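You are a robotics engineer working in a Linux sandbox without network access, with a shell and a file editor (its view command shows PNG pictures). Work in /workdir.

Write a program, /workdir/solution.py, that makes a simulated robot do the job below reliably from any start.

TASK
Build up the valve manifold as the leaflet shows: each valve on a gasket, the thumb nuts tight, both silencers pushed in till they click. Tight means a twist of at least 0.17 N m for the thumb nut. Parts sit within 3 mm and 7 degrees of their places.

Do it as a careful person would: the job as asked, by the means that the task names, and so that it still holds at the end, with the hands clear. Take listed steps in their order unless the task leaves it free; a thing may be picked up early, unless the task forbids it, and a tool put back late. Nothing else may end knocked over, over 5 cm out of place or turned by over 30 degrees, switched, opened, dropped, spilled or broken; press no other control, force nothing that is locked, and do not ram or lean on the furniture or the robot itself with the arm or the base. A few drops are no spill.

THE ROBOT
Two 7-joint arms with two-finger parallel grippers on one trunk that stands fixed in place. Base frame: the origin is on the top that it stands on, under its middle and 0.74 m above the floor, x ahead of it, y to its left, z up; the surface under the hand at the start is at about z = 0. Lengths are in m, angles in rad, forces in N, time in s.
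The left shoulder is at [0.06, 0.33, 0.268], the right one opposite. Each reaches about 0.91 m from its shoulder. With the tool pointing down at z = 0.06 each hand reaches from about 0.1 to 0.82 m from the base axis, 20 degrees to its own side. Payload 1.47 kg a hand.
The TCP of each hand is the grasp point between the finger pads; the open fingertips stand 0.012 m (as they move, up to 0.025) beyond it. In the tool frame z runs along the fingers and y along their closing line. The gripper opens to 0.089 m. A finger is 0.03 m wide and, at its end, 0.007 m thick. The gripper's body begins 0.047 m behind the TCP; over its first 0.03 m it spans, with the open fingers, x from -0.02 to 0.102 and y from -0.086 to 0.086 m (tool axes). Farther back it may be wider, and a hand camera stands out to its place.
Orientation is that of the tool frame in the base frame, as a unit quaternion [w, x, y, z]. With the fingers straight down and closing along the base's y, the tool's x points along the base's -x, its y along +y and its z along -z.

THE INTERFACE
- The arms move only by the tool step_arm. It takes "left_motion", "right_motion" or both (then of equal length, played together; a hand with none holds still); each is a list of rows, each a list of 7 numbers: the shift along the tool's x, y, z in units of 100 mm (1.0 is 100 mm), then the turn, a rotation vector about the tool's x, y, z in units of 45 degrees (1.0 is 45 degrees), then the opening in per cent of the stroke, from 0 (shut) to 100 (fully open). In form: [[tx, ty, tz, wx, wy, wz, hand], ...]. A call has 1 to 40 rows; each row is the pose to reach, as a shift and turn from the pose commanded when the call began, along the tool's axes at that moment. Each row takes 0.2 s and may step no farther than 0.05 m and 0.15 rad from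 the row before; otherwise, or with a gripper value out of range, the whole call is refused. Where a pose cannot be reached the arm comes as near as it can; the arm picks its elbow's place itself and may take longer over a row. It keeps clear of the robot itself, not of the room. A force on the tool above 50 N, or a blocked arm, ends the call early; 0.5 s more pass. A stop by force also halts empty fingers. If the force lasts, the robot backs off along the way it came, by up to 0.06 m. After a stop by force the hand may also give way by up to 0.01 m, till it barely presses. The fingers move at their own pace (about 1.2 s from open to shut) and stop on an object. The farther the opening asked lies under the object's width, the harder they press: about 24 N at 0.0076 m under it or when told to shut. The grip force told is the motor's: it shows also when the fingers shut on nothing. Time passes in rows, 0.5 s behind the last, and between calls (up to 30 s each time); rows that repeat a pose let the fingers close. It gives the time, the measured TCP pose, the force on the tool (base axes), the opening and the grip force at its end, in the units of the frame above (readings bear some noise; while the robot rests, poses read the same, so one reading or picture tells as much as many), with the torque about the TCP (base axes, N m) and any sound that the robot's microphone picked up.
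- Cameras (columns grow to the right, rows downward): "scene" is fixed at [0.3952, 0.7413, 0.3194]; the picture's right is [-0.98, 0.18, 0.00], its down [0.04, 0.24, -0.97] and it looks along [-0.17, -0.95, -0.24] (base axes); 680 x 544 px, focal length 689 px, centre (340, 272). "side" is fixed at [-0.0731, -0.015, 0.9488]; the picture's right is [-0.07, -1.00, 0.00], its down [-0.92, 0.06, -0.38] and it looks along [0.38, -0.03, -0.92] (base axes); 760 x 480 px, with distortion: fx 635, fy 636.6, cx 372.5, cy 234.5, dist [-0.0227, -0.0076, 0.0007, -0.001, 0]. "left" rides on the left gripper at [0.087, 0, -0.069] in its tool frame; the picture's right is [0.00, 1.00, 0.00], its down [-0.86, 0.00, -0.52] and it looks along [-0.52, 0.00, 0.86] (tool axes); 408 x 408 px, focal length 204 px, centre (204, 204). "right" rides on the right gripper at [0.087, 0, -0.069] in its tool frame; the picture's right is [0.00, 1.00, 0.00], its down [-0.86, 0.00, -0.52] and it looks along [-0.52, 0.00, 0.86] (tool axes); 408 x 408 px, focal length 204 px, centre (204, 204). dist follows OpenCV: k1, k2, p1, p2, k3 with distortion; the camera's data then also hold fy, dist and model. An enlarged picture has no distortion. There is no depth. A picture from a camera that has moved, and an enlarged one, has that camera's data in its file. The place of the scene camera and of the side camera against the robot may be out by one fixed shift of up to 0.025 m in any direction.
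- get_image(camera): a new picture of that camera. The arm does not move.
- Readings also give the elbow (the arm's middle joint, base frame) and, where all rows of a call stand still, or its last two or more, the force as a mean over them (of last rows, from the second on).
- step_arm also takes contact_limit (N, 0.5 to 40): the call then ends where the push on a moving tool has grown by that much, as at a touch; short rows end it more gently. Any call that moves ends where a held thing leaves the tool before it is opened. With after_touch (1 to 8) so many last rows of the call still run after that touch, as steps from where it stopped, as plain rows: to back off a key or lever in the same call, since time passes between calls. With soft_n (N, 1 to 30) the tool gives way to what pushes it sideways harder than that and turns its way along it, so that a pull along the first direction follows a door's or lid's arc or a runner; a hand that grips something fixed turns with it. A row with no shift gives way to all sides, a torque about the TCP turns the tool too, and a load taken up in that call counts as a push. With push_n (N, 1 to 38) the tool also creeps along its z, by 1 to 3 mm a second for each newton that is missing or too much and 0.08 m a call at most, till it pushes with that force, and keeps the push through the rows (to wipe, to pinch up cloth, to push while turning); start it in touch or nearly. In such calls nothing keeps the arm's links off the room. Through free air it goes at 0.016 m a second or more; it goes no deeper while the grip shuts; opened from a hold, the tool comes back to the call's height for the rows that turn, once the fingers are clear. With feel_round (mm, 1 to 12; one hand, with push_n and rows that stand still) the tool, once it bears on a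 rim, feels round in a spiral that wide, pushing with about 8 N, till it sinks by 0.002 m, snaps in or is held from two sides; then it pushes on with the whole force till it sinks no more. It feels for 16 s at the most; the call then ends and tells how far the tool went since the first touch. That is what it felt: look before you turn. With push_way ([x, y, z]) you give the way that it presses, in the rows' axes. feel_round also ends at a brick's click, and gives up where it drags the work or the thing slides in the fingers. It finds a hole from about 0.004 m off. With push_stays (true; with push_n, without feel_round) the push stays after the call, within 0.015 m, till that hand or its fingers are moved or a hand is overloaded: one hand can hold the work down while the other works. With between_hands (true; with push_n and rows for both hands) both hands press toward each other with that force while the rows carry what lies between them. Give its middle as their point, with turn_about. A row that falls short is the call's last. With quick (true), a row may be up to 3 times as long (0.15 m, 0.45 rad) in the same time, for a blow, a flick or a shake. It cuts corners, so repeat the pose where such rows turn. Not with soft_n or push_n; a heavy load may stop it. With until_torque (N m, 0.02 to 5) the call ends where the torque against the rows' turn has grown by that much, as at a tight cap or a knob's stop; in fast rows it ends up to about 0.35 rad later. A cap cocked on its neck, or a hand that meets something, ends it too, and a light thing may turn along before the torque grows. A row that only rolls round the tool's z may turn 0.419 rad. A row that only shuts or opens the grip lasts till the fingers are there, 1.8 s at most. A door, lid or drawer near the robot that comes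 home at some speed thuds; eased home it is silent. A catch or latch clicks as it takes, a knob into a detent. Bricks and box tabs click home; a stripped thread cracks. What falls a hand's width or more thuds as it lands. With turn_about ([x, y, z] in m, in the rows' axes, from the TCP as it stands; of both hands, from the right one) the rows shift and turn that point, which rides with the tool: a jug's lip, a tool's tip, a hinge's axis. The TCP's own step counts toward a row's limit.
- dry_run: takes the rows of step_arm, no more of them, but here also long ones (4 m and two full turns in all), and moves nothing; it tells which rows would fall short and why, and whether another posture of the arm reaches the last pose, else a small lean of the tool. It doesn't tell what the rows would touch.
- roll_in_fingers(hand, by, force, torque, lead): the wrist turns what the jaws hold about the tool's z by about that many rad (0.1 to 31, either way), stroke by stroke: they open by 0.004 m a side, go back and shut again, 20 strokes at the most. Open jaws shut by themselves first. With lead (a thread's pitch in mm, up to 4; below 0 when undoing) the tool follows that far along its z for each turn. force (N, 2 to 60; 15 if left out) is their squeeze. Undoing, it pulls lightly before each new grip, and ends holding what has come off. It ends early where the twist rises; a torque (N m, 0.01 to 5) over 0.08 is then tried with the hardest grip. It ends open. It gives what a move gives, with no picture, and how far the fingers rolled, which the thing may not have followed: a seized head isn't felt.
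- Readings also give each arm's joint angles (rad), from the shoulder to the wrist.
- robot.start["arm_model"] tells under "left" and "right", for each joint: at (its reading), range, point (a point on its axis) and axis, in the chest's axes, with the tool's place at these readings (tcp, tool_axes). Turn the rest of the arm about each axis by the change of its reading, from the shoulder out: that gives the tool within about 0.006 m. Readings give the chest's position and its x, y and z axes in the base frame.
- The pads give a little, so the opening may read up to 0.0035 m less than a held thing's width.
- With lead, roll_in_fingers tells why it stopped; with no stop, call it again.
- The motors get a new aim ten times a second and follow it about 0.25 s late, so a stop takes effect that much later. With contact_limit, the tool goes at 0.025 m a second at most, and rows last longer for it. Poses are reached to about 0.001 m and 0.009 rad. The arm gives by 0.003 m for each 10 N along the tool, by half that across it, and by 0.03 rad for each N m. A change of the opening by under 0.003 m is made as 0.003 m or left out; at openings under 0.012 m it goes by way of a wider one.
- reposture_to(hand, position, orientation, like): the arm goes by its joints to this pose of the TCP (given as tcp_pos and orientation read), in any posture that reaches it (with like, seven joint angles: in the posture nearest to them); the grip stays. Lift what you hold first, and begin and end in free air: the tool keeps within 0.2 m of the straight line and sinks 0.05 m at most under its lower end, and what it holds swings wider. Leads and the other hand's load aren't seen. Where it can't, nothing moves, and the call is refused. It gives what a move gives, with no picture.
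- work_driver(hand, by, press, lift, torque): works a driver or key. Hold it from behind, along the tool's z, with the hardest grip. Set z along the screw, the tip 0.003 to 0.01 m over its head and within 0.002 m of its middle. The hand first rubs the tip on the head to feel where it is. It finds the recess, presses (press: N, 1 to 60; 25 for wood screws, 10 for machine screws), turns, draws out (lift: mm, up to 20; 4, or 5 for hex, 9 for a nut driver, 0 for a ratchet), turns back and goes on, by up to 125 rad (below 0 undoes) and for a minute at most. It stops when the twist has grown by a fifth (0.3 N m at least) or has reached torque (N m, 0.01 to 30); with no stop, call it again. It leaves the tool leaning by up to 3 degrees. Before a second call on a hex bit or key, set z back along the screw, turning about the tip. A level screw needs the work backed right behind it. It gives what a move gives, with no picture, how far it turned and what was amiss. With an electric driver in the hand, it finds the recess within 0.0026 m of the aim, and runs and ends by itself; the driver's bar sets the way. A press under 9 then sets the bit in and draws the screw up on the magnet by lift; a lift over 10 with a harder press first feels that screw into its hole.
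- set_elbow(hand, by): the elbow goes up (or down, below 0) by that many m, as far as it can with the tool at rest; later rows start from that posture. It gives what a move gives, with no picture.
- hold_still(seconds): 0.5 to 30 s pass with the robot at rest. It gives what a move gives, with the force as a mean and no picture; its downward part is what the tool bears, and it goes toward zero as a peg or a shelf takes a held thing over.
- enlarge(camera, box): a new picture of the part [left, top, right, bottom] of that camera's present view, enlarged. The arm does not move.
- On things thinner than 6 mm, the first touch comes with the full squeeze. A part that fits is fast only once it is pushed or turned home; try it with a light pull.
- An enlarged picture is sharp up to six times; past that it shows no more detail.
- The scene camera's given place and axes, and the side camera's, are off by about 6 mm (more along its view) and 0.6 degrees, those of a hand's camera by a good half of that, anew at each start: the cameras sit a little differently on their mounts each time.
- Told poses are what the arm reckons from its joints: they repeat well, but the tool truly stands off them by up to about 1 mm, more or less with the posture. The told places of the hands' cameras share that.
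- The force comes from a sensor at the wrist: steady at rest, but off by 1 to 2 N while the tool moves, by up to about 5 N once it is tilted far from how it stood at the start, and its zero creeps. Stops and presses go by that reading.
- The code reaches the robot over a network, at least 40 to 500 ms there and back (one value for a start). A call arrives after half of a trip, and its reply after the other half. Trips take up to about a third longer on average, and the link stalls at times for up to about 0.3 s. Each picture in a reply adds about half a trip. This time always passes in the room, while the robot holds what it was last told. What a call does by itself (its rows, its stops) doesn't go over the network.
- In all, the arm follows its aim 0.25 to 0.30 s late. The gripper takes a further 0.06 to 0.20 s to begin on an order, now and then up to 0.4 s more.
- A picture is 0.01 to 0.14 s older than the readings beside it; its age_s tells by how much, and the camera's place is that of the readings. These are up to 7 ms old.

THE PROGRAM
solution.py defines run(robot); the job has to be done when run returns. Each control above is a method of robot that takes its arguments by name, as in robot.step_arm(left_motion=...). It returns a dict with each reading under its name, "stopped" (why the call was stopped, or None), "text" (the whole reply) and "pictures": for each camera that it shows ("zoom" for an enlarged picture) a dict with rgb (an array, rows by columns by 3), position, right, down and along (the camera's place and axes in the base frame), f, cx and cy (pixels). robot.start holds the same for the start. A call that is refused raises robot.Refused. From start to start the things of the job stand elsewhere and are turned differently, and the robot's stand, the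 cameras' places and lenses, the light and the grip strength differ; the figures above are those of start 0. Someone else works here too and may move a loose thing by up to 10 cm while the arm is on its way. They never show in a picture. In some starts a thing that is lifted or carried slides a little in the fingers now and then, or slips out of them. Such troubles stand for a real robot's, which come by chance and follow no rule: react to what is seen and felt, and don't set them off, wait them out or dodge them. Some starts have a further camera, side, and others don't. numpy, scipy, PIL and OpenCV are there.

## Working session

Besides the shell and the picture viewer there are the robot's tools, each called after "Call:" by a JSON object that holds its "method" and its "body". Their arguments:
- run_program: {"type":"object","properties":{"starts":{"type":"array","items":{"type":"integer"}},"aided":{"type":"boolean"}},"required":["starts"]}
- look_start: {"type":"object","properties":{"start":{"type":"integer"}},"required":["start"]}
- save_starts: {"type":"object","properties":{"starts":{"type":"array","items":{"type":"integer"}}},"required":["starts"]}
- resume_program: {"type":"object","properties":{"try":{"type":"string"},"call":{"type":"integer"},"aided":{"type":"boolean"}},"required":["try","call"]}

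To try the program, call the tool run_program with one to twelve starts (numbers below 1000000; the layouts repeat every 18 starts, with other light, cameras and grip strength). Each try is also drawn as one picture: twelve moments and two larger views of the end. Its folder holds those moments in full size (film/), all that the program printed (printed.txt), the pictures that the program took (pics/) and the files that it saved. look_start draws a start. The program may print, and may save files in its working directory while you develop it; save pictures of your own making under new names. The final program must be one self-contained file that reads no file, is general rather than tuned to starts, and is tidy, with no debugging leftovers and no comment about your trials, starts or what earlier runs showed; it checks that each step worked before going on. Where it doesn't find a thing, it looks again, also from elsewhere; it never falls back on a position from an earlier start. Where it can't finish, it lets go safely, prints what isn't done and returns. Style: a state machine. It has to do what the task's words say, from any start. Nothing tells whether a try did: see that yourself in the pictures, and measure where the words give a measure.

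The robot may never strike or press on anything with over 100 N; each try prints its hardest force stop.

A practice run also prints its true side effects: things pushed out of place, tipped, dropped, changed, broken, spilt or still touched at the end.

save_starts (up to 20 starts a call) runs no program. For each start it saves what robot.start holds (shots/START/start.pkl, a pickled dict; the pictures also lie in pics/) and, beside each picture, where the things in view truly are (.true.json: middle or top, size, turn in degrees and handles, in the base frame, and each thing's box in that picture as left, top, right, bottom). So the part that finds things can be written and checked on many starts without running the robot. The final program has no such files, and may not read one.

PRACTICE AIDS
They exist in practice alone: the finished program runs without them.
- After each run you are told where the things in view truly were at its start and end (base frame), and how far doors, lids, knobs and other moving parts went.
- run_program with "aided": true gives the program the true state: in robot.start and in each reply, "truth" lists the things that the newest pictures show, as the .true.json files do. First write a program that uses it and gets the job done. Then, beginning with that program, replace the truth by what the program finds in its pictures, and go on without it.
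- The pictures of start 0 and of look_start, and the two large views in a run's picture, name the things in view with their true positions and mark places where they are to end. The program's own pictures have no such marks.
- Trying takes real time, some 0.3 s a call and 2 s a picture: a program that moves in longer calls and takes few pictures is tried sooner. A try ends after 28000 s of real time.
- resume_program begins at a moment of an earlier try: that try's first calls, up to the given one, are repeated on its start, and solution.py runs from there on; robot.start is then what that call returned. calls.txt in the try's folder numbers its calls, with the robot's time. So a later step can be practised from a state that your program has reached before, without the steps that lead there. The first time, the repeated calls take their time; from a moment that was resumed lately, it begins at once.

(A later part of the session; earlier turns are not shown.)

Call:
{"method": "run_program", "body": {"starts": [40,41,43,45,46,47,48,50], "aided": true}}

```text
start 40: the program ran to its end; ended at 1566 s after 973 calls; force stops 0; side effects: none; picture: runs/029_start40/film.png
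truly, at the start (base frame, m): valve gasket middle [0.268, 0.276, 0.019], turned -90.0 degrees; solenoid valve middle [0.367, 0.168, 0.019], turned -90.0 degrees; valve gasket middle [0.268, 0.222, 0.019], turned -90.0 degrees; solenoid valve middle [0.367, 0.276, 0.019], turned -90.0 degrees; valve gasket middle [0.268, 0.168, 0.019], turned -90.0 degrees; solenoid valve middle [0.367, 0.222, 0.019], turned -90.0 degrees; thumb nut middle [0.286, -0.248, 0.013], turned -142.0 degrees; thumb nut middle [0.268, -0.302, 0.013], turned 90.0 degrees; thumb nut middle [0.268, -0.356, 0.013], turned 90.0 degrees; silencer middle [0.338, -0.272, 0.033], turned 90.0 degrees; silencer middle [0.338, -0.332, 0.033], turned 90.0 degrees; leaflet middle [0.543, -0.042, 0.133], turned -91.0 degrees; grey valve tray middle [0.323, 0.222, 0.009], turned -90.0 degrees; valve manifold middle [0.303, -0.04, 0.038], turned -90.0 degrees; yellow parts tray middle [0.303, -0.302, 0.011], turned -90.0 degrees; blue t-shirt middle [0.302, -0.569, 0.04], its own corners (two of the hem, then the upper outer ends) [[0.347, -0.628, 0.006], [0.298, -0.592, 0.005], [0.309, -0.47, 0.005], [0.385, -0.608, 0.005]], the middle of its top edge [0.295, -0.544, 0.061], 17% lying open
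truly, at the end (base frame, m): valve gasket middle [0.303, -0.09, 0.035], turned -90.0 degrees; solenoid valve middle [0.314, 0.009, 0.05], turned -90.0 degrees; valve gasket middle [0.304, -0.041, 0.034], turned -90.0 degrees; solenoid valve middle [0.313, -0.04, 0.05], turned -91.0 degrees; valve gasket middle [0.302, 0.01, 0.034], turned -91.0 degrees; solenoid valve middle [0.314, -0.091, 0.05], turned -90.0 degrees; thumb nut middle [0.303, 0.01, 0.072], turned 174.0 degrees; thumb nut middle [0.303, -0.09, 0.072], turned 2.0 degrees; thumb nut middle [0.303, -0.04, 0.072], turned 127.0 degrees; silencer middle [0.303, 0.064, 0.044], turned 139.0 degrees; silencer middle [0.303, -0.144, 0.044], turned -92.0 degrees; orange t-shirt middle [0.302, 0.491, 0.04], its own corners (two of the hem, then the upper outer ends) [[0.346, 0.432, 0.006], [0.298, 0.468, 0.005], [0.308, 0.59, 0.005], [0.385, 0.452, 0.005]], the middle of its top edge [0.295, 0.516, 0.061], 17% lying open; blue t-shirt middle [0.302, -0.569, 0.04], its own corners (two of the hem, then the upper outer ends) [[0.347, -0.628, 0.006], [0.298, -0.592, 0.005], [0.309, -0.47, 0.005], [0.385, -0.608, 0.005]], the middle of its top edge [0.295, -0.544, 0.061], 17% lying open; shirt basket middle [0.3, 0.495, 0.025], turned -90.0 degrees; shirt basket middle [0.3, -0.565, 0.025], turned -90.0 degrees; yellow parts tray middle [0.295, -0.299, 0.011], turned -97.0 degrees
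CARRY: TEST DROP
CARRY: TEST DROP
CARRY: TEST DROP
CARRY: TEST DROP
PICK: the fingers didn't close on the silencer
The manifold is built.

start 41: the program ran to its end; ended at 1015 s after 683 calls; force stops 0; side effects: none; picture: runs/029_start41/film.png
truly, at the start (base frame, m): valve gasket middle [0.258, 0.322, 0.019], turned -91.0 degrees; solenoid valve middle [0.355, 0.212, 0.019], turned -91.0 degrees; valve gasket middle [0.257, 0.268, 0.019], turned -91.0 degrees; solenoid valve middle [0.357, 0.32, 0.019], turned -91.0 degrees; valve gasket middle [0.256, 0.214, 0.019], turned -91.0 degrees; solenoid valve middle [0.356, 0.266, 0.019], turned -91.0 degrees; thumb nut middle [0.255, -0.2, 0.013], turned 93.0 degrees; thumb nut middle [0.258, -0.254, 0.013], turned 93.0 degrees; thumb nut middle [0.335, -0.301, 0.013], turned -5.0 degrees; silencer middle [0.294, -0.284, 0.013], turned 120.0 degrees; silencer middle [0.316, -0.195, 0.013], turned 51.0 degrees; leaflet middle [0.545, 0.027, 0.133], turned -92.0 degrees; yellow parts tray middle [0.293, -0.252, 0.011], turned -87.0 degrees; valve manifold middle [0.303, 0.01, 0.038], turned -90.0 degrees; grey valve tray middle [0.312, 0.267, 0.009], turned -91.0 degrees; folded blue t-shirt middle [0.553, -0.483, 0.031], turned -89.0 degrees
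truly, at the end (base frame, m): valve gasket middle [0.304, -0.04, 0.035], turned -90.0 degrees; solenoid valve middle [0.315, 0.06, 0.05], turned -90.0 degrees; valve gasket middle [0.303, 0.01, 0.035], turned 90.0 degrees; solenoid valve middle [0.337, 0.188, 0.023], turned 83.0 degrees; valve gasket middle [0.303, 0.06, 0.035], turned -90.0 degrees; solenoid valve middle [0.356, 0.266, 0.019], turned -91.0 degrees; thumb nut middle [0.255, -0.2, 0.013], turned 93.0 degrees; thumb nut middle [0.258, -0.254, 0.013], turned 93.0 degrees; thumb nut middle [0.335, -0.301, 0.013], turned -5.0 degrees; silencer middle [0.294, -0.284, 0.013], turned 120.0 degrees; silencer middle [0.316, -0.195, 0.013], turned 51.0 degrees; blue t-shirt middle [0.302, -0.519, 0.04], its own corners (two of the hem, then the upper outer ends) [[0.347, -0.578, 0.006], [0.298, -0.542, 0.005], [0.309, -0.42, 0.005], [0.385, -0.558, 0.005]], the middle of its top edge [0.295, -0.494, 0.061], 17% lying open; orange t-shirt middle [0.301, 0.541, 0.04], its own corners (two of the hem, then the upper outer ends) [[0.346, 0.482, 0.006], [0.298, 0.518, 0.005], [0.308, 0.64, 0.005], [0.385, 0.502, 0.005]], the middle of its top edge [0.295, 0.566, 0.061], 17% lying open; shirt basket middle [0.3, -0.515, 0.025], turned -90.0 degrees; shirt basket middle [0.3, 0.545, 0.025], turned -90.0 degrees; grey valve tray middle [0.312, 0.267, 0.009], turned -91.0 degrees
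CARRY: TEST DROP
CARRY: TEST DROP
CARRY: TEST DROP
SET_ASIDE: the left arm reaches none of the poses that would do
SET_ASIDE: the left arm reaches none of the poses that would do
SET_ASIDE: the left arm reaches none of the poses that would do
SET_ASIDE: the left arm reaches none of the poses that would do
SET_ASIDE: the left arm reaches none of the poses that would do
SET_ASIDE: the left arm reaches none of the poses that would do
SET_ASIDE: the left arm reaches none of the poses that would do
SET_ASIDE: the left arm reaches none of the poses that would do
SET_ASIDE: the left arm reaches none of the poses that would do
Not done: yellow valve on station 2; green valve on station 3; thumb nut on station 1; thumb nut on station 2; thumb nut on station 3; silencer in the left exhaust; silencer in the right exhaust

start 43: the program ran to its end; ended at 3656 s after 2245 calls; force stops 0; side effects: none; picture: runs/029_start43/film.png
truly, at the start (base frame, m): valve gasket middle [0.268, 0.276, 0.019], turned -90.0 degrees; solenoid valve middle [0.367, 0.168, 0.019], turned -90.0 degrees; valve gasket middle [0.268, 0.222, 0.019], turned -90.0 degrees; solenoid valve middle [0.367, 0.276, 0.019], turned -90.0 degrees; valve gasket middle [0.268, 0.168, 0.019], turned -90.0 degrees; solenoid valve middle [0.367, 0.222, 0.019], turned -90.0 degrees; thumb nut middle [0.256, -0.259, 0.013], turned 54.0 degrees; thumb nut middle [0.268, -0.302, 0.013], turned 90.0 degrees; thumb nut middle [0.268, -0.356, 0.013], turned 90.0 degrees; silencer middle [0.306, -0.259, 0.013], turned 114.0 degrees; silencer middle [0.328, -0.301, 0.013], turned 159.0 degrees; yellow parts tray middle [0.303, -0.302, 0.011], turned -90.0 degrees; leaflet middle [0.538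, -0.04, 0.133], turned -90.0 degrees; valve manifold middle [0.303, -0.04, 0.038], turned -90.0 degrees; folded blue t-shirt middle [0.553, -0.533, 0.031], turned -89.0 degrees; blue t-shirt middle [0.302, -0.569, 0.04], its own corners (two of the hem, then the upper outer ends) [[0.347, -0.628, 0.006], [0.298, -0.592, 0.005], [0.309, -0.47, 0.005], [0.385, -0.608, 0.005]], the middle of its top edge [0.295, -0.544, 0.061], 17% lying open
truly, at the end (base frame, m): valve gasket middle [0.303, -0.09, 0.035], turned -91.0 degrees; solenoid valve middle [0.313, 0.011, 0.05], turned -89.0 degrees; valve gasket middle [0.303, -0.04, 0.034], turned -91.0 degrees; solenoid valve middle [0.314, -0.04, 0.05], turned -91.0 degrees; valve gasket middle [0.303, 0.01, 0.034], turned -88.0 degrees; solenoid valve middle [0.314, -0.09, 0.05], turned -90.0 degrees; thumb nut middle [0.287, -0.068, 0.045], turned 3.0 degrees; thumb nut middle [0.303, -0.04, 0.072], turned 117.0 degrees; thumb nut middle [0.303, 0.01, 0.072], turned 28.0 degrees; silencer middle [0.307, -0.259, 0.013], turned 15.0 degrees; silencer middle [0.328, -0.3, 0.013], turned 66.0 degrees; orange t-shirt middle [0.302, 0.491, 0.04], its own corners (two of the hem, then the upper outer ends) [[0.346, 0.432, 0.006], [0.298, 0.468, 0.005], [0.308, 0.59, 0.005], [0.385, 0.452, 0.005]], the middle of its top edge [0.295, 0.516, 0.061], 17% lying open; blue t-shirt middle [0.302, -0.569, 0.04], its own corners (two of the hem, then the upper outer ends) [[0.347, -0.628, 0.006], [0.298, -0.592, 0.005], [0.309, -0.47, 0.005], [0.385, -0.608, 0.005]], the middle of its top edge [0.295, -0.544, 0.061], 17% lying open; shirt basket middle [0.3, 0.495, 0.025], turned -90.0 degrees; shirt basket middle [0.3, -0.565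, 0.025], turned -90.0 degrees; yellow parts tray middle [0.303, -0.302, 0.011], turned -90.0 degrees
CARRY: TEST DROP
CARRY: TEST DROP
CARRY: TEST DROP
PICK: the fingers met something on their way down to the thumb nut
PICK: the fingers met something on their way down to the thumb nut
PICK: the fingers met something on their way down to the thumb nut
PICK: the fingers met something on their way down to the thumb nut
PICK: the fingers met something on their way down to the thumb nut
PICK: the fingers met something on their way down to the thumb nut
PICK: the fingers met something on their way down to the thumb nut
FIND: no thumb nut is to be seen
FIND: no thumb nut is to be seen
FIND: no thumb nut is to be seen
Not done: thumb nut on station 3; silencer in the left exhaust; silencer in the right exhaust

start 45: the program ran to its end; ended at 1423 s after 957 calls; force stops 0; side effects: none; picture: runs/029_start45/film.png
truly, at the start (base frame, m): valve gasket middle [0.268, 0.276, 0.019], turned -90.0 degrees; solenoid valve middle [0.367, 0.168, 0.019], turned -90.0 degrees; valve gasket middle [0.268, 0.222, 0.019], turned -90.0 degrees; solenoid valve middle [0.367, 0.276, 0.019], turned -90.0 degrees; valve gasket middle [0.268, 0.168, 0.019], turned -90.0 degrees; solenoid valve middle [0.367, 0.222, 0.019], turned -90.0 degrees; thumb nut middle [0.292, -0.258, 0.013], turned -151.0 degrees; thumb nut middle [0.268, -0.302, 0.013], turned 90.0 degrees; thumb nut middle [0.268, -0.356, 0.013], turned 90.0 degrees; silencer middle [0.338, -0.272, 0.033], turned 90.0 degrees; silencer middle [0.336, -0.313, 0.013], turned 25.0 degrees; leaflet middle [0.544, -0.083, 0.133], turned -89.0 degrees; yellow parts tray middle [0.303, -0.302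, 0.011], turned -90.0 degrees; valve manifold middle [0.303, -0.04, 0.038], turned -90.0 degrees; grey valve tray middle [0.323, 0.222, 0.009], turned -90.0 degrees; folded blue t-shirt middle [0.553, -0.533, 0.031], turned -89.0 degrees
truly, at the end (base frame, m): valve gasket middle [0.303, -0.091, 0.034], turned -90.0 degrees; solenoid valve middle [0.314, 0.01, 0.05], turned -89.0 degrees; valve gasket middle [0.303, -0.039, 0.034], turned -90.0 degrees; solenoid valve middle [0.314, -0.04, 0.05], turned -90.0 degrees; valve gasket middle [0.303, 0.01, 0.034], turned -89.0 degrees; solenoid valve middle [0.315, -0.09, 0.05], turned -90.0 degrees; thumb nut middle [0.303, 0.01, 0.072], turned -127.0 degrees; thumb nut middle [0.303, -0.09, 0.072], turned 107.0 degrees; thumb nut middle [0.303, -0.04, 0.072], turned 141.0 degrees; silencer middle [0.303, 0.064, 0.044], turned -2.0 degrees; silencer middle [0.303, -0.144, 0.044], turned -61.0 degrees; orange t-shirt middle [0.302, 0.491, 0.04], its own corners (two of the hem, then the upper outer ends) [[0.346, 0.432, 0.006], [0.298, 0.468, 0.005], [0.308, 0.59, 0.005], [0.385, 0.452, 0.005]], the middle of its top edge [0.295, 0.516, 0.061], 17% lying open; blue t-shirt middle [0.302, -0.569, 0.04], its own corners (two of the hem, then the upper outer ends) [[0.347, -0.628, 0.006], [0.298, -0.592, 0.005], [0.309, -0.47, 0.005], [0.385, -0.608, 0.005]], the middle of its top edge [0.295, -0.544, 0.061], 17% lying open; shirt basket middle [0.3, 0.495, 0.025], turned -90.0 degrees; shirt basket middle [0.3, -0.565, 0.025], turned -90.0 degrees; yellow parts tray middle [0.303, -0.302, 0.011], turned -90.0 degrees
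CARRY: TEST DROP
CARRY: TEST DROP
The manifold is built.

start 46: the program ran to its end; ended at 1523 s after 1033 calls; force stops 0; side effects: none; picture: runs/029_start46/film.png
truly, at the start (base frame, m): valve gasket middle [0.268, 0.376, 0.019], turned -90.0 degrees; solenoid valve middle [0.367, 0.268, 0.019], turned -90.0 degrees; valve gasket middle [0.268, 0.322, 0.019], turned -90.0 degrees; solenoid valve middle [0.367, 0.376, 0.019], turned -90.0 degrees; valve gasket middle [0.268, 0.268, 0.019], turned -90.0 degrees; solenoid valve middle [0.367, 0.322, 0.019], turned -90.0 degrees; thumb nut middle [0.282, -0.157, 0.013], turned -172.0 degrees; thumb nut middle [0.268, -0.202, 0.013], turned 90.0 degrees; thumb nut middle [0.268, -0.256, 0.013], turned 90.0 degrees; silencer middle [0.343, -0.146, 0.013], turned -56.0 degrees; silencer middle [0.349, -0.253, 0.013], turned 41.0 degrees; leaflet middle [0.538, 0.06, 0.133], turned -90.0 degrees; valve manifold middle [0.303, 0.06, 0.038], turned -90.0 degrees; yellow parts tray middle [0.303, -0.202, 0.011], turned -90.0 degrees; grey valve tray middle [0.323, 0.322, 0.009], turned -90.0 degrees
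truly, at the end (base frame, m): valve gasket middle [0.303, 0.059, 0.035], turned -91.0 degrees; solenoid valve middle [0.314, 0.11, 0.05], turned -90.0 degrees; valve gasket middle [0.303, 0.009, 0.034], turned -90.0 degrees; solenoid valve middle [0.315, 0.059, 0.05], turned -90.0 degrees; valve gasket middle [0.303, 0.11, 0.034], turned -90.0 degrees; solenoid valve middle [0.314, 0.01, 0.05], turned -90.0 degrees; thumb nut middle [0.303, 0.11, 0.072], turned 68.0 degrees; thumb nut middle [0.303, 0.06, 0.072], turned 120.0 degrees; thumb nut middle [0.303, 0.01, 0.072], turned 90.0 degrees; silencer middle [0.303, 0.164, 0.044], turned -1.0 degrees; silencer middle [0.303, -0.044, 0.044], turned -69.0 degrees; blue t-shirt middle [0.302, -0.469, 0.04], its own corners (two of the hem, then the upper outer ends) [[0.347, -0.528, 0.006], [0.298, -0.492, 0.005], [0.309, -0.37, 0.005], [0.385, -0.508, 0.005]], the middle of its top edge [0.295, -0.444, 0.061], 17% lying open; shirt basket middle [0.3, -0.465, 0.025], turned -90.0 degrees; orange t-shirt middle [0.301, 0.591, 0.04], its own corners (two of the hem, then the upper outer ends) [[0.346, 0.532, 0.006], [0.298, 0.568, 0.005], [0.308, 0.69, 0.005], [0.385, 0.552, 0.005]], the middle of its top edge [0.295, 0.616, 0.061], 17% lying open; grey valve tray middle [0.323, 0.322, 0.009], turned -90.0 degrees; shirt basket middle [0.3, 0.595, 0.025], turned -90.0 degrees
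CARRY: TEST DROP
PICK: the fingers didn't close on the gasket
CARRY: TEST DROP
CARRY: TEST DROP
PICK: the fingers met something on their way down to the blue valve
CARRY: TEST DROP
The manifold is built.

start 47: the program ran to its end; ended at 1756 s after 1086 calls; force stops 0; side effects: none; picture: runs/029_start47/film.png
truly, at the start (base frame, m): valve gasket middle [0.268, 0.176, 0.019], turned -90.0 degrees; solenoid valve middle [0.367, 0.068, 0.019], turned -90.0 degrees; valve gasket middle [0.268, 0.122, 0.019], turned -90.0 degrees; solenoid valve middle [0.367, 0.176, 0.019], turned -90.0 degrees; valve gasket middle [0.268, 0.068, 0.019], turned -90.0 degrees; solenoid valve middle [0.36, 0.111, 0.019], turned 88.0 degrees; thumb nut middle [0.268, -0.348, 0.013], turned 90.0 degrees; thumb nut middle [0.268, -0.402, 0.013], turned 90.0 degrees; thumb nut middle [0.268, -0.456, 0.013], turned 90.0 degrees; silencer middle [0.302, -0.355, 0.013], turned -167.0 degrees; silencer middle [0.344, -0.411, 0.013], turned -50.0 degrees; leaflet middle [0.538, -0.14, 0.133], turned -90.0 degrees; blue t-shirt middle [0.302, -0.669, 0.04], its own corners (two of the hem, then the upper outer ends) [[0.346, -0.728, 0.006], [0.298, -0.692, 0.005], [0.309, -0.57, 0.005], [0.385, -0.708, 0.005]], the middle of its top edge [0.295, -0.644, 0.061], 17% lying open; valve manifold middle [0.303, -0.14, 0.038], turned -90.0 degrees; shirt basket middle [0.3, -0.665, 0.025], turned -90.0 degrees; grey valve tray middle [0.323, 0.122, 0.009], turned -90.0 degrees
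truly, at the end (base frame, m): valve gasket middle [0.303, -0.19, 0.034], turned -90.0 degrees; solenoid valve middle [0.313, -0.09, 0.05], turned -90.0 degrees; valve gasket middle [0.303, -0.14, 0.034], turned -90.0 degrees; solenoid valve middle [0.314, -0.139, 0.05], turned -90.0 degrees; valve gasket middle [0.303, -0.09, 0.035], turned -90.0 degrees; solenoid valve middle [0.314, -0.19, 0.05], turned -90.0 degrees; thumb nut middle [0.303, -0.19, 0.072], turned 135.0 degrees; thumb nut middle [0.303, -0.14, 0.072], turned 135.0 degrees; thumb nut middle [0.303, -0.09, 0.072], turned 156.0 degrees; silencer middle [0.303, -0.036, 0.044], turned 14.0 degrees; silencer middle [0.303, -0.244, 0.044], turned -27.0 degrees; orange t-shirt middle [0.302, 0.391, 0.04], its own corners (two of the hem, then the upper outer ends) [[0.346, 0.332, 0.006], [0.298, 0.368, 0.005], [0.309, 0.49, 0.005], [0.385, 0.352, 0.005]], the middle of its top edge [0.295, 0.416, 0.061], 17% lying open; shirt basket middle [0.3, 0.395, 0.025], turned -90.0 degrees; yellow parts tray middle [0.303, -0.402, 0.011], turned -90.0 degrees; blue t-shirt middle [0.302, -0.669, 0.04], its own corners (two of the hem, then the upper outer ends) [[0.346, -0.728, 0.006], [0.298, -0.692, 0.005], [0.309, -0.57, 0.005], [0.385, -0.708, 0.005]], the middle of its top edge [0.295, -0.644, 0.061], 17% lying open; shirt basket middle [0.3, -0.665, 0.025], turned -90.0 degrees
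CARRY: TEST DROP
CARRY: TEST DROP
CARRY: TEST DROP
CARRY: TEST DROP
CARRY: TEST DROP
The manifold is built.

start 48: the program ran to its end; ended at 1715 s after 1029 calls; force stops 0; side effects: none; picture: runs/029_start48/film.png
truly, at the start (base frame, m): valve gasket middle [0.268, 0.176, 0.019], turned -90.0 degrees; solenoid valve middle [0.367, 0.068, 0.019], turned -90.0 degrees; valve gasket middle [0.268, 0.122, 0.019], turned -90.0 degrees; solenoid valve middle [0.367, 0.176, 0.019], turned -90.0 degrees; valve gasket middle [0.268, 0.068, 0.019], turned -90.0 degrees; solenoid valve middle [0.367, 0.122, 0.019], turned -90.0 degrees; thumb nut middle [0.309, -0.359, 0.013], turned -130.0 degrees; thumb nut middle [0.311, -0.414, 0.013], turned 130.0 degrees; thumb nut middle [0.268, -0.456, 0.013], turned 90.0 degrees; silencer middle [0.35, -0.346, 0.014], turned 177.0 degrees; silencer middle [0.341, -0.456, 0.013], turned 133.0 degrees; blue t-shirt middle [0.302, -0.669, 0.04], its own corners (two of the hem, then the upper outer ends) [[0.347, -0.728, 0.006], [0.299, -0.692, 0.005], [0.309, -0.57, 0.005], [0.385, -0.708, 0.005]], the middle of its top edge [0.295, -0.644, 0.061], 17% lying open; shirt basket middle [0.3, -0.665, 0.025], turned -90.0 degrees; valve manifold middle [0.303, -0.14, 0.038], turned -90.0 degrees; leaflet middle [0.541, -0.116, 0.133], turned -90.0 degrees; grey valve tray middle [0.323, 0.122, 0.009], turned -90.0 degrees
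truly, at the end (base frame, m): valve gasket middle [0.304, -0.19, 0.034], turned -90.0 degrees; solenoid valve middle [0.315, -0.09, 0.05], turned -90.0 degrees; valve gasket middle [0.304, -0.09, 0.034], turned -89.0 degrees; solenoid valve middle [0.315, -0.141, 0.05], turned -92.0 degrees; valve gasket middle [0.304, -0.14, 0.034], turned -91.0 degrees; solenoid valve middle [0.315, -0.19, 0.05], turned -90.0 degrees; thumb nut middle [0.303, -0.19, 0.072], turned -108.0 degrees; thumb nut middle [0.303, -0.09, 0.072], turned -154.0 degrees; thumb nut middle [0.303, -0.14, 0.072], turned 145.0 degrees; silencer middle [0.303, -0.244, 0.044], turned 10.0 degrees; silencer middle [0.303, -0.036, 0.044], turned 62.0 degrees; orange t-shirt middle [0.302, 0.391, 0.04], its own corners (two of the hem, then the upper outer ends) [[0.346, 0.332, 0.006], [0.298, 0.368, 0.005], [0.308, 0.49, 0.005], [0.385, 0.352, 0.005]], the middle of its top edge [0.295, 0.416, 0.061], 17% lying open; shirt basket middle [0.3, 0.395, 0.025], turned -90.0 degrees; yellow parts tray middle [0.303, -0.402, 0.011], turned -90.0 degrees; blue t-shirt middle [0.302, -0.669, 0.04], its own corners (two of the hem, then the upper outer ends) [[0.347, -0.728, 0.006], [0.299, -0.692, 0.005], [0.309, -0.57, 0.005], [0.385, -0.708, 0.005]], the middle of its top edge [0.295, -0.644, 0.061], 17% lying open; shirt basket middle [0.3, -0.665, 0.025], turned -90.0 degrees
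CARRY: TEST DROP
PICK: the fingers met something on their way down to the green valve
CARRY: TEST DROP
The manifold is built.

start 50: the program ran to its end; ended at 1214 s after 775 calls; force stops 0; side effects: none; picture: runs/029_start50/film.png
truly, at the start (base frame, m): valve gasket middle [0.256, 0.224, 0.019], turned -90.0 degrees; solenoid valve middle [0.354, 0.115, 0.019], turned -90.0 degrees; valve gasket middle [0.256, 0.17, 0.019], turned -90.0 degrees; solenoid valve middle [0.355, 0.223, 0.019], turned -90.0 degrees; valve gasket middle [0.255, 0.116, 0.019], turned -90.0 degrees; solenoid valve middle [0.355, 0.169, 0.019], turned -90.0 degrees; thumb nut middle [0.274, -0.303, 0.013], turned 99.0 degrees; thumb nut middle [0.282, -0.357, 0.013], turned 99.0 degrees; thumb nut middle [0.29, -0.41, 0.013], turned 99.0 degrees; silencer middle [0.322, -0.306, 0.013], turned -78.0 degrees; silencer middle [0.332, -0.404, 0.013], turned -118.0 degrees; leaflet middle [0.545, -0.088, 0.133], turned -93.0 degrees; valve manifold middle [0.303, -0.09, 0.038], turned -90.0 degrees; grey valve tray middle [0.311, 0.17, 0.009], turned -90.0 degrees; yellow parts tray middle [0.317, -0.352, 0.011], turned -81.0 degrees
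truly, at the end (base frame, m): valve gasket middle [0.304, -0.14, 0.035], turned -89.0 degrees; solenoid valve middle [0.315, -0.04, 0.05], turned -90.0 degrees; valve gasket middle [0.303, -0.089, 0.035], turned -89.0 degrees; solenoid valve middle [0.315, -0.09, 0.05], turned -90.0 degrees; valve gasket middle [0.304, -0.04, 0.034], turned -90.0 degrees; solenoid valve middle [0.315, -0.14, 0.05], turned -90.0 degrees; thumb nut middle [0.274, -0.303, 0.013], turned 99.0 degrees; thumb nut middle [0.309, -0.237, 0.011], turned 157.0 degrees; thumb nut middle [0.303, -0.04, 0.072], turned 147.0 degrees; silencer middle [0.323, -0.306, 0.013], turned 19.0 degrees; silencer middle [0.331, -0.404, 0.013], turned 157.0 degrees; orange t-shirt middle [0.302, 0.441, 0.04], its own corners (two of the hem, then the upper outer ends) [[0.346, 0.382, 0.006], [0.298, 0.418, 0.005], [0.308, 0.54, 0.005], [0.385, 0.402, 0.005]], the middle of its top edge [0.295, 0.466, 0.061], 17% lying open; shirt basket middle [0.3, 0.445, 0.025], turned -90.0 degrees; yellow parts tray middle [0.317, -0.352, 0.011], turned -81.0 degrees; blue t-shirt middle [0.302, -0.619, 0.04], its own corners (two of the hem, then the upper outer ends) [[0.347, -0.678, 0.006], [0.299, -0.642, 0.005], [0.309, -0.52, 0.005], [0.385, -0.658, 0.005]], the middle of its top edge [0.295, -0.594, 0.061], 17% lying open; shirt basket middle [0.3, -0.615, 0.025], turned -90.0 degrees
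CARRY: TEST DROP
CARRY: TEST DROP
PICK: the fingers met something on their way down to the thumb nut
PICK: the fingers met something on their way down to the thumb nut
PICK: the fingers met something on their way down to the thumb nut
PICK: the fingers met something on their way down to the thumb nut
PICK: the fingers met something on their way down to the thumb nut
PICK: the fingers met something on their way down to the thumb nut
PICK: the fingers met something on their way down to the thumb nut
PICK: the fingers met something on their way down to the thumb nut
PICK: the fingers met something on their way down to the thumb nut
Not done: thumb nut on station 2; thumb nut on station 3; silencer in the left exhaust; silencer in the right exhaust
```

```bash
cd /workdir && wc -l src/*.py && ls && ls runs | tail -20
```

```text
  559 src/a_core.py
   79 src/b_manifold.py
  378 src/c_parts.py
  193 src/d_room.py
  488 src/e_job.py
 1697 total
__pycache__
armk.py
ba.py
cal0.pkl
collect.py
corr.pkl
dev.py
ds.py
e1.py
ed.py
elb.py
exp1.py
exp_drop.py
farset.pkl
geo.py
harness.py
kin.py
later
layouts.txt
ld.py
mkset.py
mont.py
oddposes.pkl
oddposes_old.pkl
pics
runs
shares.py
shots
show.py
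solution.py
src
src_v1
src_v2
src_v3
start0
stub.py
stub_drop.py
summ.py
t1.py
t_bias.py
t_far.py
t_fl.py
t_mf.py
t_moved.py
t_near.py
t_near2.py
t_nut.py
t_plan.py
t_port.py
t_rep.py
t_shape.py
t_sl.py
t_spot.py
t_survey.py
t_survey2.py
t_track.py
v
v_drop.py
v_far.py
viewfit.py
026_start32
026_start33
026_start34
026_start35
027_start37
027_start38
027_start39
027_start44
028_start37
028_start40
028_start41
028_start42
029_start40
029_start41
029_start43
029_start45
029_start46
029_start47
029_start48
029_start50
```

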